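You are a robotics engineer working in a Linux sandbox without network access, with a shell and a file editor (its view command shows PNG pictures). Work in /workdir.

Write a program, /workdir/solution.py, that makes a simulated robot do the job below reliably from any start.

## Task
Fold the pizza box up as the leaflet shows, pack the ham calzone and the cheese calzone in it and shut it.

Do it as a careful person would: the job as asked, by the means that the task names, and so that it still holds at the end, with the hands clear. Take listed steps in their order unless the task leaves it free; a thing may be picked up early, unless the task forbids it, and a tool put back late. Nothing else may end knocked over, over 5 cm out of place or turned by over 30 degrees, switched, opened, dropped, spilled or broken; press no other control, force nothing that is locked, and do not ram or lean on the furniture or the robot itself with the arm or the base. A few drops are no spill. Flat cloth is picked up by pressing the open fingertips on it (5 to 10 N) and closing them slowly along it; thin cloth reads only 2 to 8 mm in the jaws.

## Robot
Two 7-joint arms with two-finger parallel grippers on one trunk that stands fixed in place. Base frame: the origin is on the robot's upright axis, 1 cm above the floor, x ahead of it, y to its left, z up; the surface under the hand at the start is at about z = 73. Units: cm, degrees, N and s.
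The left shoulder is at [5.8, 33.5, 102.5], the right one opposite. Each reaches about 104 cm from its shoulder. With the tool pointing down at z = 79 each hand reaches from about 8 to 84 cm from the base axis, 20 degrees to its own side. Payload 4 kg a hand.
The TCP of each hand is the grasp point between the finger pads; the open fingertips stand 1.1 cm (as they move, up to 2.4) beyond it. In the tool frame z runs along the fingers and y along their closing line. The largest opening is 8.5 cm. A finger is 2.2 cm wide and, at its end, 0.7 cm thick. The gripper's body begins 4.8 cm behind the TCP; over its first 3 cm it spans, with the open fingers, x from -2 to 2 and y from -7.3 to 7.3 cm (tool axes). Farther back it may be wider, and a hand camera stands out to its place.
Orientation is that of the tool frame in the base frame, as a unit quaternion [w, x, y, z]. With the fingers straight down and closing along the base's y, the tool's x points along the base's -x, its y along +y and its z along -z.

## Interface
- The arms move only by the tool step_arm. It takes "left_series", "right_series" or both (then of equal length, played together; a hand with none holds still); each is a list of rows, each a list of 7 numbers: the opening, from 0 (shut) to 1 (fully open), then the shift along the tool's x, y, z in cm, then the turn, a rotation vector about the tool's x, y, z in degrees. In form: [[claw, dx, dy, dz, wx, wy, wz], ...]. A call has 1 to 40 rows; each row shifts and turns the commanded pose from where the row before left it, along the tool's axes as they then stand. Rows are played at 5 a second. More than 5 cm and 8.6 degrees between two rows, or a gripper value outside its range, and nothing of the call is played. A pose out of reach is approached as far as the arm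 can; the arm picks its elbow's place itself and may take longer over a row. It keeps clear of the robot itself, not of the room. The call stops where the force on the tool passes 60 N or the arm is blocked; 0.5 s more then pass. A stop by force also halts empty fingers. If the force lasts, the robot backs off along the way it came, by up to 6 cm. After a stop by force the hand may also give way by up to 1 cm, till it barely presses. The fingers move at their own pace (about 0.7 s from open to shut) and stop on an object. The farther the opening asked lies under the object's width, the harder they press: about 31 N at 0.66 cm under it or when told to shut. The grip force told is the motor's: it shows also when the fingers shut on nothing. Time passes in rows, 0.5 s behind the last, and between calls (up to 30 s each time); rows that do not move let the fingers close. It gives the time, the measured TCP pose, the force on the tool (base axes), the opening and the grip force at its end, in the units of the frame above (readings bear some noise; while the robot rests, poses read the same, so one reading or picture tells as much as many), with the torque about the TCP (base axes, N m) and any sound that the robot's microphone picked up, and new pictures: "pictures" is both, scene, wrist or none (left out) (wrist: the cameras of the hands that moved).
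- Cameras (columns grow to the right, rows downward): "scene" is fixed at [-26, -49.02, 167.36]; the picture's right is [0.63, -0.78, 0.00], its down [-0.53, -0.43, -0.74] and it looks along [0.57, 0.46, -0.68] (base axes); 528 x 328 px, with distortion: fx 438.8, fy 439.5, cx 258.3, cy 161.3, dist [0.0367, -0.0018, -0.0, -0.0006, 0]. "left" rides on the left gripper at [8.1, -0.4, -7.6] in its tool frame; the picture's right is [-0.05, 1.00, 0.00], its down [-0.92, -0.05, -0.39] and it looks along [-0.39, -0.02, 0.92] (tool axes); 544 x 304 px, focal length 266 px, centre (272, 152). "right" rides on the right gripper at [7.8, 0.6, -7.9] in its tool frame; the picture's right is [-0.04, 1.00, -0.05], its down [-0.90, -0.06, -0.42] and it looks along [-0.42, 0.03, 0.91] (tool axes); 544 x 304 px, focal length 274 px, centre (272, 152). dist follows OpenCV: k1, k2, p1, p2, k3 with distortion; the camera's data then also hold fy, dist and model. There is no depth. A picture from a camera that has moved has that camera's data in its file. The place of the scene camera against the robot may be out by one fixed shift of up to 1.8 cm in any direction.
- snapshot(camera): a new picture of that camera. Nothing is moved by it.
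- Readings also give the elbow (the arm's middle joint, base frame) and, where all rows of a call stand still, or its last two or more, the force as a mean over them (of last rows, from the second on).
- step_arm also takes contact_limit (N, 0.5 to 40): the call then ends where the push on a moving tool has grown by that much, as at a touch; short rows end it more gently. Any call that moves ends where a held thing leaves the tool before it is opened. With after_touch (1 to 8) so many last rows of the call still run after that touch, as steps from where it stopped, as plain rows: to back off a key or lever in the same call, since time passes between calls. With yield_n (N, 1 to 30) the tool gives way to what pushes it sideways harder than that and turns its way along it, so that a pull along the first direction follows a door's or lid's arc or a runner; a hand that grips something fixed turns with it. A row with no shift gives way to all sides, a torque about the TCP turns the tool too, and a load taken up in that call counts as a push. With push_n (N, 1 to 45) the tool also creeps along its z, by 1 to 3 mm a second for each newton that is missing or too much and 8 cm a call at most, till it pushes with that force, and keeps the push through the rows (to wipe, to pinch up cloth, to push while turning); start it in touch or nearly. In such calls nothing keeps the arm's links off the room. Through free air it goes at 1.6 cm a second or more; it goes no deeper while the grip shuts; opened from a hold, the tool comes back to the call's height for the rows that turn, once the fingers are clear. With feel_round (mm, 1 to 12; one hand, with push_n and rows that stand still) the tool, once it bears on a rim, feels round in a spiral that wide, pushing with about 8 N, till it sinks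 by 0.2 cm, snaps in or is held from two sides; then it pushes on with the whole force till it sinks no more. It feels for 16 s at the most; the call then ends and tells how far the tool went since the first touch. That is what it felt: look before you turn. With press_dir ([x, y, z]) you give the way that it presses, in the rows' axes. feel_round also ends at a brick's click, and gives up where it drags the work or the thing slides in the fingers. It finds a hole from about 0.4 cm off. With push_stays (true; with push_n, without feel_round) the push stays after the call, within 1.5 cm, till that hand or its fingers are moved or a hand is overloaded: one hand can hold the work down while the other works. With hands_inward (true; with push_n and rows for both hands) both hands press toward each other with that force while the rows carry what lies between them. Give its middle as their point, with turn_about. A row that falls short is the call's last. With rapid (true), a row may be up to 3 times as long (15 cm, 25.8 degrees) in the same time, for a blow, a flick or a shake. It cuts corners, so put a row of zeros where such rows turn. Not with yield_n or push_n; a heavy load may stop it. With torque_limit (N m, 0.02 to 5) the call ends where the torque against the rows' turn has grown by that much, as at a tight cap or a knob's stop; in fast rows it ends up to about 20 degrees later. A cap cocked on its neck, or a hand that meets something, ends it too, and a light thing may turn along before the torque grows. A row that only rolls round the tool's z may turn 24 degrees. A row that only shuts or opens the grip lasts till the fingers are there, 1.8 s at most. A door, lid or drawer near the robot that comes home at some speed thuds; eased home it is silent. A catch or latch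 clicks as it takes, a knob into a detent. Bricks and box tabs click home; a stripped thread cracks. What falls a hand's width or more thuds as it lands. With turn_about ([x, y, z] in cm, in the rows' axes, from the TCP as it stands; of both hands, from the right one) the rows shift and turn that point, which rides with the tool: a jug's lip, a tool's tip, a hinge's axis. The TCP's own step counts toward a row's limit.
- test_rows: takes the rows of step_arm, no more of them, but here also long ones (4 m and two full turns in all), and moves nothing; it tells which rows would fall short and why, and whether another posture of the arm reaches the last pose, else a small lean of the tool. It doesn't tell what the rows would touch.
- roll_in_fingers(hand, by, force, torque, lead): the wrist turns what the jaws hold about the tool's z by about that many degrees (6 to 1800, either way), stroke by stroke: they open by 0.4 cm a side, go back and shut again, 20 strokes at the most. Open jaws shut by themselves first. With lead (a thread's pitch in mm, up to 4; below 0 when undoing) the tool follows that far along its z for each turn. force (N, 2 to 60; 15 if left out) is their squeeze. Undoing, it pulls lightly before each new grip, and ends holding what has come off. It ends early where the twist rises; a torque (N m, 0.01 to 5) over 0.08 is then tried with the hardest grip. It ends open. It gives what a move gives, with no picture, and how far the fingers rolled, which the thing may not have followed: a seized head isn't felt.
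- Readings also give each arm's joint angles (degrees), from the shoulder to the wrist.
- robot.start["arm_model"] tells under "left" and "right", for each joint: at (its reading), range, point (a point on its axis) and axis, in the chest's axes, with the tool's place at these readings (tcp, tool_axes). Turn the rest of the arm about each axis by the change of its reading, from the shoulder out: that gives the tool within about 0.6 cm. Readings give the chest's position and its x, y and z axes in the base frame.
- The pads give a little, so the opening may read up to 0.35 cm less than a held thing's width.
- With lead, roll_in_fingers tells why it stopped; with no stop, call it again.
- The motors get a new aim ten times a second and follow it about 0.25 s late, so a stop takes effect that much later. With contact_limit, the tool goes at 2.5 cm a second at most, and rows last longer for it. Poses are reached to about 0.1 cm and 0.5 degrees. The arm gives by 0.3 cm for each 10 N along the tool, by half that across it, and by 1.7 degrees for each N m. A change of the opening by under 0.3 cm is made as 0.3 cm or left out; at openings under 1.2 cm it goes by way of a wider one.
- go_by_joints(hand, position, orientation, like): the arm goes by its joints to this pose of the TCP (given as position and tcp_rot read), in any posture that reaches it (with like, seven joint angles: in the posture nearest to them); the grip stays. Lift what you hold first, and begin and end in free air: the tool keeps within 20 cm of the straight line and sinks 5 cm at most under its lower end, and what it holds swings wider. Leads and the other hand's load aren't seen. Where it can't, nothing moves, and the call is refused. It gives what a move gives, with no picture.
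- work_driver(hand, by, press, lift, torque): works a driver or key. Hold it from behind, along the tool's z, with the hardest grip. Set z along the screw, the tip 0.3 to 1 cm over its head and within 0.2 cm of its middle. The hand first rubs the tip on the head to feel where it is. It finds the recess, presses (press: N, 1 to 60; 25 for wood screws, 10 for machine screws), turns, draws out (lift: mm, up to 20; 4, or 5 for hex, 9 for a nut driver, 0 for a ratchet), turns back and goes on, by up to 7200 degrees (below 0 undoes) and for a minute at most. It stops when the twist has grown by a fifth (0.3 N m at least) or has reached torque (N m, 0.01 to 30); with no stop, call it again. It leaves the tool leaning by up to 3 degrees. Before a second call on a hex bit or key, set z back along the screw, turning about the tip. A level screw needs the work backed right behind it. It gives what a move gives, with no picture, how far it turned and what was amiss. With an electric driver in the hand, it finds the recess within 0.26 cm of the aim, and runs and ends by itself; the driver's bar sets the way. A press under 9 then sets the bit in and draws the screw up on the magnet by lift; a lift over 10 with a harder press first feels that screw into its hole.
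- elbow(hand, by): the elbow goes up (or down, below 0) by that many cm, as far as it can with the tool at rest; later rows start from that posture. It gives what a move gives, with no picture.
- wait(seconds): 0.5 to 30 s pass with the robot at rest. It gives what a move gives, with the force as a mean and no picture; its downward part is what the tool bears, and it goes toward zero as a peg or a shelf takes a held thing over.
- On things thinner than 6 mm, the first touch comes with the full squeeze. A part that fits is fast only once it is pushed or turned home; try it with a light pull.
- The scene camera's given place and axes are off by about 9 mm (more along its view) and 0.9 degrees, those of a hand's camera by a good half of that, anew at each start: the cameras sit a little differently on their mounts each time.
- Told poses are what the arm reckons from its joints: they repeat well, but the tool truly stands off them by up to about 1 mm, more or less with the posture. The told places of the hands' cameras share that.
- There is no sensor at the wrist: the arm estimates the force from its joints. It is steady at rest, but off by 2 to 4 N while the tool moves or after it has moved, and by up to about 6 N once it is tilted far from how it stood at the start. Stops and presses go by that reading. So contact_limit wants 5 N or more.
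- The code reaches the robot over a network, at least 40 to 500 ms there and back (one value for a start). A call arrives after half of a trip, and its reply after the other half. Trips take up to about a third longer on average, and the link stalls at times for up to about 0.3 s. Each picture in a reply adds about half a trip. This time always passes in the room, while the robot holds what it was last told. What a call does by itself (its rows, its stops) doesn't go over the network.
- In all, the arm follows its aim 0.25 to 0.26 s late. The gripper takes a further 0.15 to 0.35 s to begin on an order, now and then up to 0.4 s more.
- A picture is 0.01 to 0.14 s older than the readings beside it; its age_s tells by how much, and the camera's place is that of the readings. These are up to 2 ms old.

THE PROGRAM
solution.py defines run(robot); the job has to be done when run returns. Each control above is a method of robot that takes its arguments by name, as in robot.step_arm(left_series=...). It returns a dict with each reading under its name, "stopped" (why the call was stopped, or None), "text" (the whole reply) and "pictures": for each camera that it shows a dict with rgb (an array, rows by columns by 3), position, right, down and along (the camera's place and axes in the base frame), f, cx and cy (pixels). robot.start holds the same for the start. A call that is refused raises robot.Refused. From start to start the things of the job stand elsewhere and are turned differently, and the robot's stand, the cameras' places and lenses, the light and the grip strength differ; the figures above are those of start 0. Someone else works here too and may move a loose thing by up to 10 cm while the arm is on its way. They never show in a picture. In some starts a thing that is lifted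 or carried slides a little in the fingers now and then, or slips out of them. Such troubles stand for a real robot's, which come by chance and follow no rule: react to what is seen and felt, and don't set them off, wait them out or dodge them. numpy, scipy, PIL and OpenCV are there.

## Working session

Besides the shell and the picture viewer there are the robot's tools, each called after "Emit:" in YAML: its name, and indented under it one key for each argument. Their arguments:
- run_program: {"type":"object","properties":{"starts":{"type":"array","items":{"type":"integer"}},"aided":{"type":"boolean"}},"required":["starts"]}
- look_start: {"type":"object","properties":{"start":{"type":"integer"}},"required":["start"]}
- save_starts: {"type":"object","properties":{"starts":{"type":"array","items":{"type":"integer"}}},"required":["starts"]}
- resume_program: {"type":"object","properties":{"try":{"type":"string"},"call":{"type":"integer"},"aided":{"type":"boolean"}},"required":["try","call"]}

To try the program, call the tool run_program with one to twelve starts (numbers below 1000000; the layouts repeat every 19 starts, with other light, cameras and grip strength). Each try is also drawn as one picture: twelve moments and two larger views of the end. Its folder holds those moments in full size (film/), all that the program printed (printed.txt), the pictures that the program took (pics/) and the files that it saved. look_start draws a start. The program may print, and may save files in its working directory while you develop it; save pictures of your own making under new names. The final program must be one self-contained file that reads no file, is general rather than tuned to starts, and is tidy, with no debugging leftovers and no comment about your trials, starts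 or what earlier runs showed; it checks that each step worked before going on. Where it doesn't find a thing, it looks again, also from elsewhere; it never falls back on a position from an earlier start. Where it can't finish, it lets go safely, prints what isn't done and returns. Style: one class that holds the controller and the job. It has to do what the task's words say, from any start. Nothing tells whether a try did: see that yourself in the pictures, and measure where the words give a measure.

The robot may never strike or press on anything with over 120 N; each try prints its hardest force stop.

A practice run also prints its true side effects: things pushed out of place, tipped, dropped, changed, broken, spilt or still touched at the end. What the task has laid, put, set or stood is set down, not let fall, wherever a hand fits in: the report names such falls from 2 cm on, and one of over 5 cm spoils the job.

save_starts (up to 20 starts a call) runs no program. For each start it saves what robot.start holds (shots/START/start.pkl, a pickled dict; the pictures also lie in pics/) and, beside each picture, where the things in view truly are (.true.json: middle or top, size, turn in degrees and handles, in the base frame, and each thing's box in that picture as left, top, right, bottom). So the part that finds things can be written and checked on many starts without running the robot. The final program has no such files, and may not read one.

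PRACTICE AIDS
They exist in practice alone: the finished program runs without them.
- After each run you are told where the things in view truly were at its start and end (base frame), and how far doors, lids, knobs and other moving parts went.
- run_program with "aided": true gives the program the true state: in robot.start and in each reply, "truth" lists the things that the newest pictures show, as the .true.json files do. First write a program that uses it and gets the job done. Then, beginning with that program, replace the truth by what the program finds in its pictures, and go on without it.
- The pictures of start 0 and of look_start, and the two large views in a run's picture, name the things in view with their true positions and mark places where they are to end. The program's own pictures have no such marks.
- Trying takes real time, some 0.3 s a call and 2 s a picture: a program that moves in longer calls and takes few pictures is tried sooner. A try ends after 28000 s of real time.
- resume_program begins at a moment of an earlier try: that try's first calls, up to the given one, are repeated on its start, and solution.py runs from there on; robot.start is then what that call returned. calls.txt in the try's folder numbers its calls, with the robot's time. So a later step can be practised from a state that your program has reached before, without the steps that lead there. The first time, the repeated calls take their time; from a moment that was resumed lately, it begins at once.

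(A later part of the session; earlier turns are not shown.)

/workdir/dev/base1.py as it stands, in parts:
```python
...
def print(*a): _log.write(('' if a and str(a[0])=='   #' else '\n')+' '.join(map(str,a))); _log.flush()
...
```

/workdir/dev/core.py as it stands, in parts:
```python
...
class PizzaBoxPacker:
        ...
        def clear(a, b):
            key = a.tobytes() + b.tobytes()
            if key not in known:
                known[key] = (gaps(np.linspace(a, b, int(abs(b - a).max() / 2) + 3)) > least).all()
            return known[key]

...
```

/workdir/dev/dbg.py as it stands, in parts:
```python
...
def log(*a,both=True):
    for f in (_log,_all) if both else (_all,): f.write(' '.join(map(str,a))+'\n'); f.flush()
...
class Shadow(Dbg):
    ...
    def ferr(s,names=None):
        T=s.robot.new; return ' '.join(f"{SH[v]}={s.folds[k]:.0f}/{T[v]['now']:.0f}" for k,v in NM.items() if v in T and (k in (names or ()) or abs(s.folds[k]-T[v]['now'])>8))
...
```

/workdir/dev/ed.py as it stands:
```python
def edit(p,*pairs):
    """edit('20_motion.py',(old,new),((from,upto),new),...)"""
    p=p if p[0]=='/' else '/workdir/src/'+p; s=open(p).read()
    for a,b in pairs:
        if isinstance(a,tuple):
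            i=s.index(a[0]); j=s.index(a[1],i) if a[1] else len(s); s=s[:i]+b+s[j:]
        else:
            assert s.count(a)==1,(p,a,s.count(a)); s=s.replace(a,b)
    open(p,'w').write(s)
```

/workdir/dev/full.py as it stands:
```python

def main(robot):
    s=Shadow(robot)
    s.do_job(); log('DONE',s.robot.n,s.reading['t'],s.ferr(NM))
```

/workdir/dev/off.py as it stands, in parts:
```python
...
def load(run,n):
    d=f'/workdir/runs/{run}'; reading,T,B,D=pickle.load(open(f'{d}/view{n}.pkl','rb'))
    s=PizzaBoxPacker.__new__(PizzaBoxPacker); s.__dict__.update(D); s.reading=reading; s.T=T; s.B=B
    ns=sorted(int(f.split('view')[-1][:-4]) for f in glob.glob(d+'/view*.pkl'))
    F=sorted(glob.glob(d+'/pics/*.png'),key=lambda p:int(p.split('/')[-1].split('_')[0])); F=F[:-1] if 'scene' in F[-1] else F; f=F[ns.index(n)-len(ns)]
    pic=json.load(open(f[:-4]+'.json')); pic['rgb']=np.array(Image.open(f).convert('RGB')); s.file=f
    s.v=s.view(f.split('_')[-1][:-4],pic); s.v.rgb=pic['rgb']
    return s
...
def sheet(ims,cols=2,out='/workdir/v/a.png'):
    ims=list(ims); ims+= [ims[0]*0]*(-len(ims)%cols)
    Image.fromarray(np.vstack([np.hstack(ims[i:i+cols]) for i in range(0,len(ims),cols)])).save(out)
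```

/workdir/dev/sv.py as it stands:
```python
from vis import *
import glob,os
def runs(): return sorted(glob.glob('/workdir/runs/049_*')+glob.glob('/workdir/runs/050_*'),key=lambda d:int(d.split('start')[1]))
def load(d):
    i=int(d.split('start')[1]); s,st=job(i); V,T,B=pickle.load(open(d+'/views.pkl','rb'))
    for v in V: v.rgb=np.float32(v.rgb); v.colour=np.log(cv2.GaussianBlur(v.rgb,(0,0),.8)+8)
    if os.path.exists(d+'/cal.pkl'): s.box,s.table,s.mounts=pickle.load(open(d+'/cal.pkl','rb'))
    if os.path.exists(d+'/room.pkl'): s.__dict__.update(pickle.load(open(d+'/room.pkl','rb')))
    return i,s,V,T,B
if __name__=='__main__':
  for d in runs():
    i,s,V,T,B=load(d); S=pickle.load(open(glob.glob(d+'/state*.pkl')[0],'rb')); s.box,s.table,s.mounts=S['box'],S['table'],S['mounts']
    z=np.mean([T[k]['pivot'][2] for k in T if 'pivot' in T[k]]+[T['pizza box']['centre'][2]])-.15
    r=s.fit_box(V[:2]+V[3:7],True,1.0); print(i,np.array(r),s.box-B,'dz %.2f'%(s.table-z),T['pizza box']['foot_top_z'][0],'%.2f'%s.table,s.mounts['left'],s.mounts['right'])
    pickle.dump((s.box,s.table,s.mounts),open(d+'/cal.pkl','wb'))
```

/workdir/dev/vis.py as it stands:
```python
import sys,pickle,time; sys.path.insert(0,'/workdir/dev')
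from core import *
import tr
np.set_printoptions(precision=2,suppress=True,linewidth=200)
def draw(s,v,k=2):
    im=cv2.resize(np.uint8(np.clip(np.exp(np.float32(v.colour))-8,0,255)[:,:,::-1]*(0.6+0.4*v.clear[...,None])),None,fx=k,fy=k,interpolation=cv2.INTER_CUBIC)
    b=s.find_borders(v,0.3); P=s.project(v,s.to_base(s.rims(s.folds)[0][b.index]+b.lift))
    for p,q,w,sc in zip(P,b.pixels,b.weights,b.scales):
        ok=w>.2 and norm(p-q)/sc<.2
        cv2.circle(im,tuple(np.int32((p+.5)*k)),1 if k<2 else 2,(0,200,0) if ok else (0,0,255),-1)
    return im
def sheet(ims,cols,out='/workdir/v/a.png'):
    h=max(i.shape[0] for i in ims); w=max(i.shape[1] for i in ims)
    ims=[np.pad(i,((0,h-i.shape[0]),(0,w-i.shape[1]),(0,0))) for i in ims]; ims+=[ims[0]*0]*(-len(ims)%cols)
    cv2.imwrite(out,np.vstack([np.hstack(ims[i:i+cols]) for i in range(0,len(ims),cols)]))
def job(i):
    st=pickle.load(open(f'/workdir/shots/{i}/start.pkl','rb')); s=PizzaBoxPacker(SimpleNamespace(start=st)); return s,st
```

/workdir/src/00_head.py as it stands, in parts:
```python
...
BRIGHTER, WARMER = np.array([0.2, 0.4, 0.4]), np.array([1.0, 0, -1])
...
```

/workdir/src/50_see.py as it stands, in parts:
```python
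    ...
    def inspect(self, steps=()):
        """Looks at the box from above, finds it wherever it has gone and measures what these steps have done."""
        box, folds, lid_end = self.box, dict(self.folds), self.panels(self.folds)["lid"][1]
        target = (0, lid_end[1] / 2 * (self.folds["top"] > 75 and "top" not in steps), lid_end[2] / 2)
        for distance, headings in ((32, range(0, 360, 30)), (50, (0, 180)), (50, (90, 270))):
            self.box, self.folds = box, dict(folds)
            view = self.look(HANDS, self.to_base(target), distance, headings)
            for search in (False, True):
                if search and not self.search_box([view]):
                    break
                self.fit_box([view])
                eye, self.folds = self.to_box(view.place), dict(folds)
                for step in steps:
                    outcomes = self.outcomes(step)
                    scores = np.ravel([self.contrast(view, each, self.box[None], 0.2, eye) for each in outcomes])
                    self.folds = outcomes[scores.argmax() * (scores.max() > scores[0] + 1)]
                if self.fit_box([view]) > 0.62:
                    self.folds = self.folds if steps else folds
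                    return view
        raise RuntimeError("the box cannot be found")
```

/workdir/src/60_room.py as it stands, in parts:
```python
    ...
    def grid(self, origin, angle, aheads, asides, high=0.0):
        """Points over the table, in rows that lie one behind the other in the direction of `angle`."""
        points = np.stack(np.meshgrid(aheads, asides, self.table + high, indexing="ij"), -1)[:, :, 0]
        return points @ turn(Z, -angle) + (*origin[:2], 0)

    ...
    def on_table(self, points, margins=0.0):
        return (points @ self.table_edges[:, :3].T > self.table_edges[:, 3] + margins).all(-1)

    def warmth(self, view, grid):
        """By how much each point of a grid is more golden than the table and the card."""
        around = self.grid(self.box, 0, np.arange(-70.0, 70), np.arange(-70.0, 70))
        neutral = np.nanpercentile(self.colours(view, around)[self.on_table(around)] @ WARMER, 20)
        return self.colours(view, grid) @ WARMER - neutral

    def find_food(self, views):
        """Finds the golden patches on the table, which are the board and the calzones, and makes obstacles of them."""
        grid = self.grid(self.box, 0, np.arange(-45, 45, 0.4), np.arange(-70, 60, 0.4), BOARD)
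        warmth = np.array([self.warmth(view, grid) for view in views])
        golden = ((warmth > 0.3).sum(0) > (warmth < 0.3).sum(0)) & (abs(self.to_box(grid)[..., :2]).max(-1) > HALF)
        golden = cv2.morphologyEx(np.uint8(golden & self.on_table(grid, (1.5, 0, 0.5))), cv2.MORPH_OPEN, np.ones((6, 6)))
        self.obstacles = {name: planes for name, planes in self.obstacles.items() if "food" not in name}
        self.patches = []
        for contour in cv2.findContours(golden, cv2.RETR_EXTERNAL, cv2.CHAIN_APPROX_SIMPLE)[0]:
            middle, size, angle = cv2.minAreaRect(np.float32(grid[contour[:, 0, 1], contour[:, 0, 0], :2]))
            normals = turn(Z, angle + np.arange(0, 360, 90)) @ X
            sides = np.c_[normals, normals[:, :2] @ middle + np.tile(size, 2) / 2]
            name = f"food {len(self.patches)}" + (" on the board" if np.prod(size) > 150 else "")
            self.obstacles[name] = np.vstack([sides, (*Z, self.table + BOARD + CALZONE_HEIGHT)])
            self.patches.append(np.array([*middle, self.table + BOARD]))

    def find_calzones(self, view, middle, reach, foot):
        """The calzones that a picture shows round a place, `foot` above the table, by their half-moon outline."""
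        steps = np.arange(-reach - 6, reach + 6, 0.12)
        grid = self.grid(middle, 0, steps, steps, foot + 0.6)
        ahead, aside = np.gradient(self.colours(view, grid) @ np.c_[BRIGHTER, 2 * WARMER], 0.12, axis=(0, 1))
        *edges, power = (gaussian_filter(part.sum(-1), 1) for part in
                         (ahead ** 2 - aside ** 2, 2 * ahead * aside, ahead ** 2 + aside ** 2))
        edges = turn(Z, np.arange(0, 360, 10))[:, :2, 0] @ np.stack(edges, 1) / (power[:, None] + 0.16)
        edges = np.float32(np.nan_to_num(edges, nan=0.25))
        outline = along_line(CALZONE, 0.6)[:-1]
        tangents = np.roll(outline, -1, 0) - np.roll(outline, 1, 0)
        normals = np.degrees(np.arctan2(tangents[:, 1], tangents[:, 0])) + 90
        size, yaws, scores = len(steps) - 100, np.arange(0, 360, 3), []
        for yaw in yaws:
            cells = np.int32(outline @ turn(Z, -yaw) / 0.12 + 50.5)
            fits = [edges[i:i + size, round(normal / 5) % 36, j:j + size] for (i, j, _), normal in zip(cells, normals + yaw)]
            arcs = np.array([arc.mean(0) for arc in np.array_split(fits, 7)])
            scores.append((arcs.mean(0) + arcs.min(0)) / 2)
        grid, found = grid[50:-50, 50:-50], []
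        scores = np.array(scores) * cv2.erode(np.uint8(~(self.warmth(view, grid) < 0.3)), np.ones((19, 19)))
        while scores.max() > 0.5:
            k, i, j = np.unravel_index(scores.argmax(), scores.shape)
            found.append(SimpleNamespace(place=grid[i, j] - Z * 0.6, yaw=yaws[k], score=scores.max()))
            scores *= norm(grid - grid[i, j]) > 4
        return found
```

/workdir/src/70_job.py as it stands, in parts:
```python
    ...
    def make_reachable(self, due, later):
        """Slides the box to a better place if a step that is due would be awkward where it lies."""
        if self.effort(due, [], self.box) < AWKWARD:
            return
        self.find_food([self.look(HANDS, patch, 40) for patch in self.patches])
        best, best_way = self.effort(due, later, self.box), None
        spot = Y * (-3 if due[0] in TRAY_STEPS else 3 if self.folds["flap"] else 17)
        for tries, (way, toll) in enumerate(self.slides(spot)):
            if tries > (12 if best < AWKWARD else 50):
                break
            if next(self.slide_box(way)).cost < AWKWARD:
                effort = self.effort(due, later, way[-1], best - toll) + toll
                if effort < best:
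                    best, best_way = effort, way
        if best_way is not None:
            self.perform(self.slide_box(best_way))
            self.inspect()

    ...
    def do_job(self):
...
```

```bash
cd /workdir/dev; python3 - <<'E'
from ed import edit
edit('60_room.py',(("    def warmth(","    def find_food("),'''    def warmth(self, view, grid, hide_box=False):
        """By how much each point of a grid is more golden than the table and the card, and how many times brighter."""
        around = self.grid(self.box, 0, np.arange(-70.0, 70), np.arange(-70.0, 70))
        table, colours = self.colours(view, around, hide_box)[self.on_table(around)], self.colours(view, grid, hide_box)
        return (colours @ WARMER - np.nanpercentile(table @ WARMER, 20),
                np.exp(colours @ BRIGHTER - np.nanmedian(table @ BRIGHTER)))

'''),
("        warmth = np.array([self.warmth(view, grid) for view in views])\n",'''        warmth, brightness = np.stack([self.warmth(view, grid, hide_box=True) for view in views], 1)
        warmth *= np.clip(brightness - 0.3, 1, 2)
'''),("~(self.warmth(view, grid) < 0.3)","~(self.warmth(view, grid)[0] < 0.3)"))
edit('70_job.py',("for patch in self.patches])","for patch in self.patches or [self.table_middle]])"))
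edit('50_see.py',("(0, lid_end[1] / 2 *","(0, max(lid_end[1], 0) / 2 *"))
open('/workdir/dev/full.py','w').write('''
def main(robot):
    s=Shadow(robot); s.patience=2
    s.do_job(); log('DONE',s.robot.n,s.reading['t'],s.ferr(['back','lid','flap']))
''')
open('/workdir/dev/brief.py','w').write('''"""brief.py [RUN]: compact logs"""
import sys,glob,re
n=sys.argv[1] if len(sys.argv)>1 else sorted(glob.glob('/workdir/runs/*'))[-1].split('/')[-1][:3]
for d in sorted(glob.glob(f'/workdir/runs/{n}*'),key=lambda d:int(d.split('start')[1])):
    st=int(d.split('start')[1]); o=f'--- {n} {st} L{st%19}:'
    for l in open(d+'/log.txt'):
        l=l.rstrip(); w=l.split() or ['']
        if ' lean ' in l:
            c=float(re.search(r' c(-?[\\d.]+) ',l)[1])
            if w[1]=='slide_box': o+=f" {w[0]}MOVE{[round(float(x)) for x in l[l.index('[')+1:l.index(']')].split()]}".replace(', ',',')
            elif c>5: o+=f' {w[0]}{w[2] if w[1]=="raise_panel" else w[1]}:c{c:.0f}'
        elif w[0] in('inspect','track','survey'):
            e=re.search(r'err\\[(.*?)\\]',l)[1]; e=[abs(float(x)) for x in e.split()] if e!='?' else [0,0,0]
            bad=[m[0] for m in re.finditer(r'(\\w+)=(-?\\d+)/(-?\\d+)',l) if abs(int(m[2])-int(m[3]))>(15 if m[1][-1]=='E' else 7)]
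            k=1.7 if w[0]=='track' else 1
            if int(w[1])>15 and (max(e[:2])>.35*k or e[2]>1.3*k or bad or w[0]=='inspect' and float(w[2])<.68): o+=f" <{w[0][:3]}{w[1]} {w[2][:4]} {e} {' '.join(bad)}>"
        elif len(w)>1 and w[1]=='pack': o+=f' {w[0]}pack'
        elif "'click, click'}" in l: o+=' click'
        elif w[0]=='DONE': o+=' '+l
        else: o+='\\n   '+l.replace('perform perform ','')[:210]+'\\n  '
    print(re.sub(r'\\n\\s*\\n','\\n',o))
''')
E
python3 mk.py full.py; python3 -W ignore - <<'E'
from sv import *
import off
def show(i,s,T): print(i,T['baking board']['centre'][:2],[(k[7:9],p[:2].round(1).tolist(),round(v[0,3]+v[2,3]),round(v[1,3]+v[3,3])) for p,(k,v) in zip(s.patches,[x for x in s.obstacles.items() if 'food' in x[0]])])
for d in runs():
    i,s,V,T,B=load(d); s.find_food([V[3],V[5]]); show(i,s,T)
for n in (415,417): s=off.load('057_start8',n); s.find_food([s.v]); show(n,s,s.T)
E
```

```text
0 [38.5, -12.9] [('on', [39.1, -12.4], 14, 20)]
1 [61.3, 4.3] [('on', [61.5, 4.9], 21, 14)]
2 [54.5, -6.0] [('on', [55.2, -5.4], 15, 21)]
3 [81.5, 7.6] [('', [87.1, 16.8], 3, 3), ('', [75.1, 5.7], 6, 15)]
4 [67.6, -14.4] [('on', [67.7, -13.7], 15, 20)]
5 [63.3, -11.8] [('on', [63.5, -11.2], 21, 15)]
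7 [35.6, -6.9] [('on', [36.1, -6.2], 15, 19)]
9 [65.1, -15.7] [('on', [65.2, -15.2], 15, 18)]
10 [70.3, -9.8] [('on', [70.4, -9.3], 13, 19)]
11 [57.7, 4.9] [('on', [58.1, 5.4], 16, 18)]
12 [71.0, -10.7] [('on', [71.3, -10.5], 16, 19)]
13 [75.4, -11.7] [('on', [75.7, -11.2], 19, 14)]
14 [56.7, 12.9] [('on', [57.1, 13.4], 20, 14)]
15 [79.5, 4.7] [('on', [79.8, 5.4], 20, 14)]
415 [49.1, -10.7] [('on', [49.6, -10.8], 14, 20)]
417 [49.1, -10.7] [('on', [49.4, -10.6], 14, 20)]
```

```bash
cd /workdir/dev; python3 -W ignore - <<'E'
from sv import *
import off
i,s,V,T,B=load([d for d in runs() if d.endswith('start3')][0]); off.sheet([np.uint8(v.rgb*(0.5+0.5*v.clear[...,None])) for v in (V[3],V[5])])
g=s.grid(T['baking board']['centre'],0,np.arange(-8,8.1,2),np.arange(-4,4.1,4),1)
for v in V[3],V[5]: print(np.round(s.warmth(v,g,True)[0].T*100))
E
```

```text
[[ 58. 100.  nan  nan  nan  nan  nan  nan  nan]
 [101.  85.  nan  nan  nan  nan  nan  nan  nan]
 [ 62.  nan  nan  nan  nan  nan  nan  nan  nan]]
[[nan nan nan nan nan nan nan nan nan]
 [nan nan nan nan nan nan nan nan nan]
 [nan nan nan nan nan nan nan nan nan]]
```

View /workdir/v/a.png

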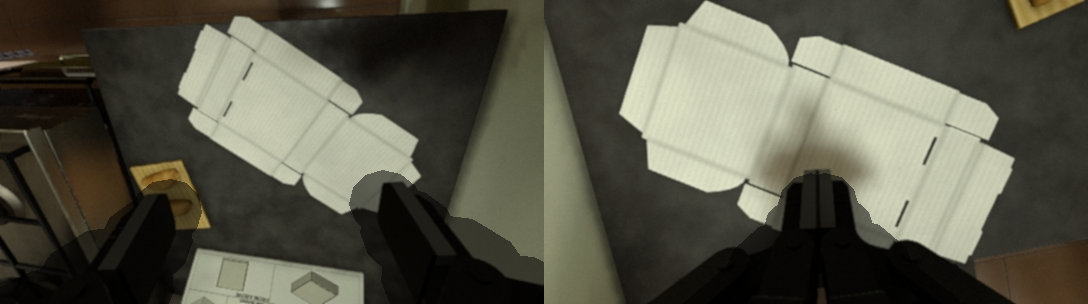

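Emit:
run_program:
  starts: [20,21,22,23,24,25,26,28,29,30,32,33]
  aided: true

```text
start 20: the program ran to its end; ended at 647 s after 324 calls; force stops 0; side effects: pizza box front is still touched; pizza box inner is still touched; picture: runs/058_start20/film.png
truly, at the start (base frame, cm): pizza box middle [63.3, 31.0, 73.4], turned -72.0 degrees; ham calzone middle [56.0, 1.9, 75.5], turned -35.0 degrees; pizza box inside top [63.4, 31.1, 73.5], turned -72.0 degrees; cheese calzone middle [64.3, 7.3, 75.5], turned 64.0 degrees; pizza box left front ear middle [50.7, 37.3, 73.4], turned to -0.0 degrees (shut 90.0, open 0.0); pizza box left side middle [60.3, 40.4, 73.4], turned to 0.0 degrees (shut 90.0, open 0.0); pizza box front wall middle [53.9, 28.0, 73.4], turned to -0.0 degrees (shut 90.0, open 0.0); pizza box wall top middle [51.5, 27.3, 73.4], turned to 0.0 degrees (shut 90.0, open 0.0); pizza box inner wall middle [49.2, 26.6, 73.4], turned to 0.0 degrees (shut 90.0, open 0.0); pizza box left back ear middle [69.6, 43.3, 73.4], turned to 0.0 degrees (shut 90.0, open 0.0); pizza box right front ear middle [56.7, 18.6, 73.4], turned to -0.0 degrees (shut 90.0, open 0.0); pizza box back wall middle [72.6, 34.0, 73.4], turned to -0.0 degrees (shut 90.0, open 0.0); pizza box right side middle [66.2, 21.6, 73.4], turned to 0.0 degrees (shut 90.0, open 0.0); pizza box left lid wing middle [79.1, 45.3, 73.4], turned to 0.0 degrees (shut 90.0, open 0.0); pizza box right back ear middle [75.5, 24.6, 73.4], turned to 0.0 degrees (shut 90.0, open 0.0); pizza box lid middle [81.5, 36.8, 73.4], turned to 0.0 degrees (shut 90.0, open 0.0)
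truly, at the end (base frame, cm): pizza box middle [63.3, 33.7, 73.4], turned -102.0 degrees; ham calzone middle [56.0, 1.9, 75.5], turned -35.0 degrees; pizza box inside top [63.5, 33.7, 73.6], turned -102.0 degrees; cheese calzone middle [64.3, 7.3, 75.5], turned 64.0 degrees; pizza box wall top middle [56.2, 35.2, 77.9], turned to 64.0 degrees (shut 90.0, open 0.0); pizza box inner wall middle [56.4, 35.2, 75.9], turned to 115.7 degrees (shut 90.0, open 0.0); pizza box left front ear middle [57.2, 40.1, 75.6], turned to 89.8 degrees (shut 90.0, open 0.0); pizza box front wall middle [55.8, 35.3, 75.6], turned to 90.3 degrees (shut 90.0, open 0.0); pizza box left side middle [64.9, 41.3, 75.6], turned to 87.9 degrees (shut 90.0, open 0.0); pizza box right side middle [61.8, 26.2, 75.6], turned to 87.9 degrees (shut 90.0, open 0.0); pizza box left back ear middle [72.0, 37.4, 75.6], turned to 80.4 degrees (shut 90.0, open 0.0); pizza box right back ear middle [69.7, 27.0, 75.6], turned to 83.4 degrees (shut 90.0, open 0.0); pizza box back wall middle [73.0, 31.8, 73.4], turned to -0.0 degrees (shut 90.0, open 0.0); pizza box lid middle [82.1, 29.9, 73.4], turned to 0.0 degrees (shut 90.0, open 0.0); baking board middle [61.3, 4.3, 73.8], turned -79.0 degrees; pizza box left lid wing middle [84.1, 38.5, 73.4], turned to 0.5 degrees (shut 90.0, open 0.0)
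truly, parts that move: pizza box left front ear turns from 90 (shut) to 0 (open) degrees: -0 at the start, -18.3 to 154.3 on the way, 89.8 at the end; pizza box left side turns from 90 (shut) to 0 (open) degrees: 0 at the start, 0 to 142.8 on the way, 87.9 at the end; pizza box front wall turns from 90 (shut) to 0 (open) degrees: -0 at the start, -0.1 to 93.7 on the way, 90.3 at the end; pizza box wall top turns from 90 (shut) to 0 (open) degrees: 0 at the start, 0 to 91.2 on the way, 64 at the end; pizza box inner wall turns from 90 (shut) to 0 (open) degrees: 0 at the start, 0 to 154.5 on the way, 115.7 at the end; pizza box left back ear turns from 90 (shut) to 0 (open) degrees: 0 at the start, -18.3 to 149.2 on the way, 80.4 at the end; pizza box right front ear turns from 90 (shut) to 0 (open) degrees: -0 at the start, -19.9 to 152.6 on the way, 89.8 at the end; pizza box back wall turns from 90 (shut) to 0 (open) degrees: -0 at the start, -0 to 0.6 on the way, -0 at the end

start 21: the program ran to its end; ended at 601 s after 257 calls; force stops 0; side effects: pizza box front is still touched; pizza box inner is still touched; picture: runs/058_start21/film.png
truly, at the start (base frame, cm): pizza box middle [58.3, 17.5, 74.7], turned -109.0 degrees; ham calzone middle [48.3, -8.0, 76.8], turned -142.0 degrees; pizza box inside top [58.4, 17.5, 74.8], turned -109.0 degrees; cheese calzone middle [58.7, -5.4, 76.8], turned -125.0 degrees; pizza box front wall middle [49.0, 20.7, 74.7], turned to -0.0 degrees (shut 90.0, open 0.0); pizza box wall top middle [46.6, 21.5, 74.7], turned to -0.0 degrees (shut 90.0, open 0.0); pizza box inner wall middle [44.3, 22.3, 74.7], turned to -0.0 degrees (shut 90.0, open 0.0); pizza box left front ear middle [52.0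, 30.1, 74.7], turned to -0.0 degrees (shut 90.0, open 0.0); baking board middle [54.5, -6.0, 75.0], turned 84.0 degrees; pizza box right front ear middle [45.6, 11.5, 74.7], turned to -0.0 degrees (shut 90.0, open 0.0); pizza box left side middle [61.5, 26.8, 74.7], turned to 0.0 degrees (shut 90.0, open 0.0); pizza box right side middle [55.1, 8.3, 74.7], turned to 0.0 degrees (shut 90.0, open 0.0); pizza box back wall middle [67.6, 14.4, 74.7], turned to -0.0 degrees (shut 90.0, open 0.0); pizza box left back ear middle [70.7, 23.6, 74.7], turned to 0.0 degrees (shut 90.0, open 0.0); pizza box right back ear middle [64.3, 5.1, 74.7], turned to 0.0 degrees (shut 90.0, open 0.0); pizza box lid middle [76.4, 11.3, 74.7], turned to 0.0 degrees (shut 90.0, open 0.0)
truly, at the end (base frame, cm): pizza box middle [75.4, 4.8, 82.0], turned -60.0 degrees; ham calzone middle [48.3, -8.0, 76.8], turned -142.0 degrees; pizza box inside top [75.6, 4.9, 82.2], turned -60.0 degrees; cheese calzone middle [58.7, -5.4, 76.8], turned -125.0 degrees; pizza box wall top middle [68.9, 0.4, 85.5], turned to 58.8 degrees (shut 90.0, open 0.0); pizza box inner wall middle [69.2, 0.9, 83.6], turned to 120.5 degrees (shut 90.0, open 0.0); pizza box front wall middle [68.7, 0.7, 83.1], turned to 90.6 degrees (shut 90.0, open 0.0); pizza box right front ear middle [71.5, -3.4, 82.5], turned to 90.0 degrees (shut 90.0, open 0.0); pizza box right side middle [79.2, -2.2, 83.0], turned to 87.6 degrees (shut 90.0, open 0.0); pizza box left side middle [71.5, 11.0, 85.3], turned to 87.6 degrees (shut 90.0, open 0.0); pizza box left back ear middle [79.2, 12.6, 86.0], turned to 84.8 degrees (shut 90.0, open 0.0); pizza box back wall middle [83.9, 9.6, 83.3], turned to 1.3 degrees (shut 90.0, open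 0.0); baking board middle [54.5, -6.0, 75.0], turned 84.0 degrees; pizza box lid middle [91.9, 14.0, 84.9], turned to 1.3 degrees (shut 90.0, open 0.0); pizza box left lid wing middle [87.8, 21.7, 86.3], turned to 0.0 degrees (shut 90.0, open 0.0); pizza box lid flap middle [99.6, 18.2, 86.5], turned to 0.0 degrees (shut 90.0, open 0.0)
truly, parts that move: pizza box front wall turns from 90 (shut) to 0 (open) degrees: -0 at the start, -0.1 to 90.7 on the way, 90.6 at the end; pizza box wall top turns from 90 (shut) to 0 (open) degrees: -0 at the start, -0 to 68.9 on the way, 58.8 at the end; pizza box inner wall turns from 90 (shut) to 0 (open) degrees: -0 at the start, -0 to 154.3 on the way, 120.5 at the end; pizza box left front ear turns from 90 (shut) to 0 (open) degrees: -0 at the start, -25.9 to 153.5 on the way, 90 at the end; pizza box right front ear turns from 90 (shut) to 0 (open) degrees: -0 at the start, -26.6 to 147.7 on the way, 90 at the end; pizza box left side turns from 90 (shut) to 0 (open) degrees: 0 at the start, 0 to 145.6 on the way, 87.6 at the end; pizza box right side turns from 90 (shut) to 0 (open) degrees: 0 at the start, 0 to 145.8 on the way, 87.6 at the end; pizza box back wall turns from 90 (shut) to 0 (open) degrees: -0 at the start, -1.6 to 1.3 on the way, 1.3 at the end

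start 22: the program ran to its end; ended at 1032 s after 477 calls; force stops 0; side effects: none; picture: runs/058_start22/film.png
truly, at the start (base frame, cm): pizza box middle [55.8, 29.1, 73.8], turned -25.0 degrees; ham calzone middle [76.3, 6.2, 75.9], turned -60.0 degrees; pizza box inside top [55.8, 29.2, 74.0], turned -25.0 degrees; cheese calzone middle [83.7, 8.6, 75.9], turned -70.0 degrees; pizza box left back ear middle [50.9, 42.0, 73.8], turned to 0.0 degrees (shut 90.0, open 0.0); pizza box left lid wing middle [55.8, 50.4, 73.8], turned to 0.0 degrees (shut 90.0, open 0.0); pizza box left side middle [46.8, 33.2, 73.8], turned to 0.0 degrees (shut 90.0, open 0.0); pizza box back wall middle [59.9, 38.0, 73.8], turned to -0.0 degrees (shut 90.0, open 0.0); pizza box lid middle [63.7, 46.5, 73.8], turned to 0.0 degrees (shut 90.0, open 0.0); pizza box inner wall middle [49.6, 15.6, 73.8], turned to 0.0 degrees (shut 90.0, open 0.0); pizza box right front ear middle [60.5, 15.9, 73.8], turned to -0.0 degrees (shut 90.0, open 0.0); pizza box wall top middle [50.6, 17.9, 73.8], turned to 0.0 degrees (shut 90.0, open 0.0); pizza box lid flap middle [67.4, 54.5, 73.8], turned to 0.0 degrees (shut 90.0, open 0.0); pizza box front wall middle [51.7, 20.1, 73.8], turned to -0.0 degrees (shut 90.0, open 0.0); pizza box left front ear middle [42.7, 24.0, 73.8], turned to -0.0 degrees (shut 90.0, open 0.0); pizza box right lid wing middle [71.9, 43.0, 73.8], turned to 0.0 degrees (shut 90.0, open 0.0)
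truly, at the end (base frame, cm): pizza box inside top [58.6, 7.0, 74.0], turned 101.0 degrees; pizza box lid middle [58.1, 6.9, 78.2], turned to 92.8 degrees (shut 90.0, open 0.0); pizza box back wall middle [51.1, 5.6, 76.0], turned to 87.0 degrees (shut 90.0, open 0.0); pizza box right lid wing middle [57.0, 14.1, 76.5], turned to 87.9 degrees (shut 90.0, open 0.0); pizza box right side middle [57.3, 14.6, 76.0], turned to 89.9 degrees (shut 90.0, open 0.0); pizza box wall top middle [66.0, 8.5, 78.1], turned to 93.4 degrees (shut 90.0, open 0.0); pizza box left lid wing middle [59.7, -0.1, 76.5], turned to 87.5 degrees (shut 90.0, open 0.0); pizza box left side middle [60.2, -0.4, 76.0], turned to 89.8 degrees (shut 90.0, open 0.0); pizza box lid flap middle [65.2, 8.3, 76.5], turned to 86.5 degrees (shut 90.0, open 0.0); pizza box inner wall middle [65.6, 8.4, 76.0], turned to 85.6 degrees (shut 90.0, open 0.0); pizza box front wall middle [66.3, 8.5, 76.0], turned to 89.3 degrees (shut 90.0, open 0.0); baking board middle [81.5, 7.6, 74.2], turned -70.0 degrees
truly, parts that move: pizza box left back ear turns from 90 (shut) to 0 (open) degrees: 0 at the start, -16.9 to 153.6 on the way, 89.3 at the end; pizza box left lid wing turns from 90 (shut) to 0 (open) degrees: 0 at the start, 0 to 156 on the way, 87.5 at the end; pizza box left side turns from 90 (shut) to 0 (open) degrees: 0 at the start, 0 to 142.2 on the way, 89.8 at the end; pizza box back wall turns from 90 (shut) to 0 (open) degrees: -0 at the start, -0.3 to 90.6 on the way, 87 at the end; pizza box lid turns from 90 (shut) to 0 (open) degrees: 0 at the start, -9.3 to 92.8 on the way, 92.8 at the end; pizza box inner wall turns from 90 (shut) to 0 (open) degrees: 0 at the start, 0 to 154.3 on the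 way, 85.6 at the end; pizza box right front ear turns from 90 (shut) to 0 (open) degrees: -0 at the start, -17.2 to 151.7 on the way, 82.1 at the end; pizza box wall top turns from 90 (shut) to 0 (open) degrees: 0 at the start, 0 to 95.2 on the way, 93.4 at the end

start 23: the program ran to its end; ended at 258 s after 121 calls; force stops 0; side effects: pizza box is still touched; picture: runs/058_start23/film.png
truly, at the start (base frame, cm): pizza box middle [68.7, 12.4, 74.7], turned 25.0 degrees; ham calzone middle [62.6, -11.3, 76.9], turned 115.0 degrees; pizza box inside top [68.7, 12.6, 74.9], turned 25.0 degrees; cheese calzone middle [70.9, -16.0, 76.9], turned 75.0 degrees; pizza box left back ear middle [55.7, 17.2, 74.7], turned to 0.0 degrees (shut 90.0, open 0.0); pizza box left lid wing middle [52.6, 26.3, 74.7], turned to 0.0 degrees (shut 90.0, open 0.0); pizza box back wall middle [64.6, 21.3, 74.7], turned to -0.0 degrees (shut 90.0, open 0.0); pizza box lid middle [60.7, 29.8, 74.7], turned to -0.0 degrees (shut 90.0, open 0.0); pizza box left side middle [59.8, 8.3, 74.7], turned to 0.0 degrees (shut 90.0, open 0.0); pizza box lid flap middle [57.0, 37.8, 74.7], turned to 0.0 degrees (shut 90.0, open 0.0); pizza box right lid wing middle [68.6, 33.7, 74.7], turned to 0.0 degrees (shut 90.0, open 0.0); pizza box right back ear middle [73.5, 25.4, 74.7], turned to 0.0 degrees (shut 90.0, open 0.0); pizza box left front ear middle [64.0, -0.8, 74.7], turned to -0.0 degrees (shut 90.0, open 0.0); pizza box right side middle [77.6, 16.5, 74.7], turned to -0.0 degrees (shut 90.0, open 0.0); pizza box front wall middle [72.8, 3.5, 74.7], turned to -0.0 degrees (shut 90.0, open 0.0); pizza box wall top middle [73.9, 1.2, 74.7], turned to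 -0.0 degrees (shut 90.0, open 0.0)
truly, at the end (base frame, cm): pizza box middle [70.1, 13.4, 74.7], turned 25.0 degrees; ham calzone middle [62.6, -11.3, 76.9], turned 115.0 degrees; pizza box inside top [70.1, 13.5, 74.9], turned 25.0 degrees; cheese calzone middle [70.9, -16.0, 76.9], turned 75.0 degrees; pizza box left side middle [62.5, 9.8, 76.8], turned to 68.9 degrees (shut 90.0, open 0.0); pizza box left front ear middle [66.4, 0.5, 76.6], turned to -11.2 degrees (shut 90.0, open 0.0); pizza box right side middle [79.0, 17.6, 74.8], turned to 0.0 degrees (shut 90.0, open 0.0); pizza box front wall middle [74.4, 4.5, 74.8], turned to 0.0 degrees (shut 90.0, open 0.0); pizza box back wall middle [65.9, 22.3, 74.8], turned to 0.0 degrees (shut 90.0, open 0.0); pizza box wall top middle [75.4, 2.3, 74.8], turned to -0.0 degrees (shut 90.0, open 0.0); pizza box right back ear middle [74.8, 26.4, 74.8], turned to 0.0 degrees (shut 90.0, open 0.0); pizza box right front ear middle [83.3, 8.5, 74.8], turned to 0.0 degrees (shut 90.0, open 0.0); pizza box inner wall middle [76.5, 0.1, 74.8], turned to -0.0 degrees (shut 90.0, open 0.0); pizza box lid middle [61.9, 30.7, 74.8], turned to -0.0 degrees (shut 90.0, open 0.0); pizza box left lid wing middle [53.8, 27.1, 74.8], turned to 0.0 degrees (shut 90.0, open 0.0); pizza box right lid wing middle [69.8, 34.7, 74.8], turned to 0.0 degrees (shut 90.0, open 0.0)
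truly, parts that move: pizza box left back ear turns from 90 (shut) to 0 (open) degrees: 0 at the start, -28.1 to 0 on the way, -11.2 at the end; pizza box left lid wing turns from 90 (shut) to 0 (open) degrees: 0 at the start, 0 to 0 on the way, 0 at the end; pizza box back wall turns from 90 (shut) to 0 (open) degrees: -0 at the start, -0 to -0 on the way, 0 at the end; pizza box lid turns from 90 (shut) to 0 (open) degrees: -0 at the start, -0 to -0 on the way, -0 at the end; pizza box left side turns from 90 (shut) to 0 (open) degrees: 0 at the start, 0 to 146.8 on the way, 68.9 at the end; pizza box lid flap turns from 90 (shut) to 0 (open) degrees: 0 at the start, 0 to 0 on the way, 0 at the end; pizza box right lid wing turns from 90 (shut) to 0 (open) degrees: 0 at the start, 0 to 0 on the way, 0 at the end; pizza box right back ear turns from 90 (shut) to 0 (open) degrees: 0 at the start, 0 to 0 on the way, 0 at the end

start 24: the program ran to its end; ended at 1043 s after 440 calls; force stops 0; side effects: none; picture: runs/058_start24/film.png
truly, at the start (base frame, cm): pizza box middle [57.9, 16.2, 74.8], turned 1.0 degrees; ham calzone middle [57.4, -10.8, 76.9], turned 21.0 degrees; pizza box inside top [57.9, 16.4, 75.0], turned 1.0 degrees; cheese calzone middle [68.7, -9.7, 76.9], turned 48.0 degrees; baking board middle [63.3, -11.8, 75.2], turned -88.0 degrees; pizza box left back ear middle [47.9, 25.8, 74.8], turned to 0.0 degrees (shut 90.0, open 0.0); pizza box left lid wing middle [48.6, 35.5, 74.8], turned to 0.0 degrees (shut 90.0, open 0.0); pizza box inner wall middle [58.2, 1.5, 74.8], turned to 0.0 degrees (shut 90.0, open 0.0); pizza box back wall middle [57.6, 26.1, 74.8], turned to -0.0 degrees (shut 90.0, open 0.0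); pizza box left side middle [48.0, 16.0, 74.8], turned to 0.0 degrees (shut 90.0, open 0.0); pizza box lid middle [57.4, 35.4, 74.8], turned to 0.0 degrees (shut 90.0, open 0.0); pizza box wall top middle [58.1, 3.9, 74.8], turned to 0.0 degrees (shut 90.0, open 0.0); pizza box left front ear middle [48.3, 6.0, 74.8], turned to -0.0 degrees (shut 90.0, open 0.0); pizza box front wall middle [58.1, 6.4, 74.8], turned to -0.0 degrees (shut 90.0, open 0.0); pizza box lid flap middle [57.3, 44.2, 74.8], turned to 0.0 degrees (shut 90.0, open 0.0); pizza box right back ear middle [67.4, 26.2, 74.8], turned to 0.0 degrees (shut 90.0, open 0.0)
truly, at the end (base frame, cm): pizza box middle [61.1, 10.0, 74.8], turned 11.0 degrees; ham calzone middle [62.3, -0.3, 79.2], turned 86.0 degrees; pizza box inside top [61.0, 10.1, 75.0], turned 11.0 degrees; cheese calzone middle [58.0, 9.6, 76.2], turned 102.0 degrees; pizza box wall top middle [62.5, 2.7, 79.1], turned to 92.2 degrees (shut 90.0, open 0.0); pizza box front wall middle [62.6, 2.4, 77.0], turned to 89.3 degrees (shut 90.0, open 0.0); pizza box inner wall middle [62.4, 3.1, 77.0], turned to 86.8 degrees (shut 90.0, open 0.0); pizza box left side middle [53.6, 8.5, 77.0], turned to 89.7 degrees (shut 90.0, open 0.0); pizza box right side middle [68.6, 11.5, 77.0], turned to 89.7 degrees (shut 90.0, open 0.0); baking board middle [63.3, -11.8, 75.2], turned -88.0 degrees; pizza box left back ear middle [54.5, 16.3, 77.0], turned to 86.0 degrees (shut 90.0, open 0.0); pizza box right back ear middle [64.7, 18.3, 77.0], turned to 86.0 degrees (shut 90.0, open 0.0); pizza box back wall middle [59.3, 19.0, 76.4], turned to 45.9 degrees (shut 90.0, open 0.0); pizza box left lid wing middle [51.7, 20.2, 85.4], turned to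 88.7 degrees (shut 90.0, open 0.0); pizza box lid middle [58.5, 23.0, 84.6], turned to 22.2 degrees (shut 90.0, open 0.0); pizza box right lid wing middle [65.9, 23.1, 85.4], turned to 87.3 degrees (shut 90.0, open 0.0)
truly, parts that move: pizza box left back ear turns from 90 (shut) to 0 (open) degrees: 0 at the start, -27.8 to 152.3 on the way, 86 at the end; pizza box left lid wing turns from 90 (shut) to 0 (open) degrees: 0 at the start, 0 to 159.7 on the way, 88.7 at the end; pizza box inner wall turns from 90 (shut) to 0 (open) degrees: 0 at the start, -5 to 154.3 on the way, 86.8 at the end; pizza box back wall turns from 90 (shut) to 0 (open) degrees: -0 at the start, -0.1 to 90.6 on the way, 45.9 at the end; pizza box left side turns from 90 (shut) to 0 (open) degrees: 0 at the start, 0 to 146.2 on the way, 89.7 at the end; pizza box lid turns from 90 (shut) to 0 (open) degrees: 0 at the start, -14.3 to 47.5 on the way, 22.2 at the end; pizza box wall top turns from 90 (shut) to 0 (open) degrees: 0 at the start, 0 to 93.9 on the way, 92.2 at the end; pizza box left front ear turns from 90 (shut) to 0 (open) degrees: -0 at the start, -27.8 to 149 on the way, 89.5 at the end

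start 25: the program ran to its end; ended at 868 s after 413 calls; force stops 0; side effects: calzone broken; calzone broken; the hand isn't clear of calzone; picture: runs/058_start25/film.png
truly, at the start (base frame, cm): pizza box middle [43.0, 18.3, 75.0], turned -45.0 degrees; ham calzone middle [51.7, -8.1, 77.2], turned 126.0 degrees; pizza box inside top [43.1, 18.4, 75.2], turned -45.0 degrees; cheese calzone middle [41.5, -10.2, 77.2], turned 56.0 degrees; pizza box left back ear middle [43.0, 32.1, 75.0], turned to 0.0 degrees (shut 90.0, open 0.0); pizza box back wall middle [49.9, 25.3, 75.0], turned to -0.0 degrees (shut 90.0, open 0.0); baking board middle [46.7, -8.9, 75.4], turned -88.0 degrees; pizza box left lid wing middle [50.5, 38.3, 75.0], turned to 0.0 degrees (shut 90.0, open 0.0); pizza box left side middle [36.0, 25.3, 75.0], turned to 0.0 degrees (shut 90.0, open 0.0); pizza box lid middle [56.5, 31.8, 75.0], turned to 0.0 degrees (shut 90.0, open 0.0); pizza box right back ear middle [56.8, 18.3, 75.0], turned to 0.0 degrees (shut 90.0, open 0.0); pizza box right lid wing middle [62.9, 25.8, 75.0], turned to 0.0 degrees (shut 90.0, open 0.0); pizza box right side middle [49.9, 11.4, 75.0], turned to 0.0 degrees (shut 90.0, open 0.0); pizza box lid flap middle [62.8, 38.1, 75.0], turned to 0.0 degrees (shut 90.0, open 0.0); pizza box front wall middle [36.0, 11.4, 75.0], turned to -0.0 degrees (shut 90.0, open 0.0); pizza box left front ear middle [28.9, 18.2, 75.0], turned to -0.0 degrees (shut 90.0, open 0.0)
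truly, at the end (base frame, cm): pizza box middle [43.2, 15.6, 75.0], turned -62.0 degrees; ham calzone middle [50.9, -8.6, 77.2], turned 124.0 degrees; pizza box inside top [43.4, 15.6, 75.2], turned -62.0 degrees; cheese calzone middle [42.1, 18.3, 76.5], turned 29.0 degrees; baking board middle [46.7, -8.9, 75.4], turned -88.0 degrees; pizza box right side middle [46.8, 8.8, 77.2], turned to 89.8 degrees (shut 90.0, open 0.0); pizza box wall top middle [36.7, 12.1, 79.3], turned to 93.4 degrees (shut 90.0, open 0.0); pizza box front wall middle [36.4, 11.9, 77.2], turned to 89.3 degrees (shut 90.0, open 0.0); pizza box right lid wing middle [63.0, 17.9, 79.8], turned to 85.2 degrees (shut 90.0, open 0.0); pizza box back wall middle [51.8, 20.2, 75.7], turned to 17.0 degrees (shut 90.0, open 0.0); pizza box left side middle [39.6, 22.3, 77.2], turned to 89.8 degrees (shut 90.0, open 0.0); pizza box lid middle [59.7, 24.4, 78.2], turned to -2.1 degrees (shut 90.0, open 0.0); pizza box left lid wing middle [56.1, 30.7, 79.8], turned to 89.2 degrees (shut 90.0, open 0.0); pizza box lid flap middle [67.2, 28.5, 80.4], turned to 0.0 degrees (shut 90.0, open 0.0); box leaflet middle [84.5, 17.6, 88.2], turned -85.0 degrees
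truly, parts that move: pizza box left back ear turns from 90 (shut) to 0 (open) degrees: 0 at the start, -27.6 to 153.5 on the way, 83.1 at the end; pizza box back wall turns from 90 (shut) to 0 (open) degrees: -0 at the start, -1 to 21 on the way, 17 at the end; pizza box left lid wing turns from 90 (shut) to 0 (open) degrees: 0 at the start, 0 to 160.7 on the way, 89.2 at the end; pizza box left side turns from 90 (shut) to 0 (open) degrees: 0 at the start, 0 to 146.1 on the way, 89.8 at the end; pizza box lid turns from 90 (shut) to 0 (open) degrees: 0 at the start, -7.8 to 10.9 on the way, -2.1 at the end; pizza box right back ear turns from 90 (shut) to 0 (open) degrees: 0 at the start, -25.4 to 156.1 on the way, 84.7 at the end; pizza box right lid wing turns from 90 (shut) to 0 (open) degrees: 0 at the start, 0 to 153.4 on the way, 85.2 at the end; pizza box right side turns from 90 (shut) to 0 (open) degrees: 0 at the start, 0 to 145.4 on the way, 89.8 at the end

start 26: the program ran to its end; ended at 501 s after 241 calls; force stops 0; side effects: pizza box front is still touched; pizza box inner is still touched; picture: runs/058_start26/film.png
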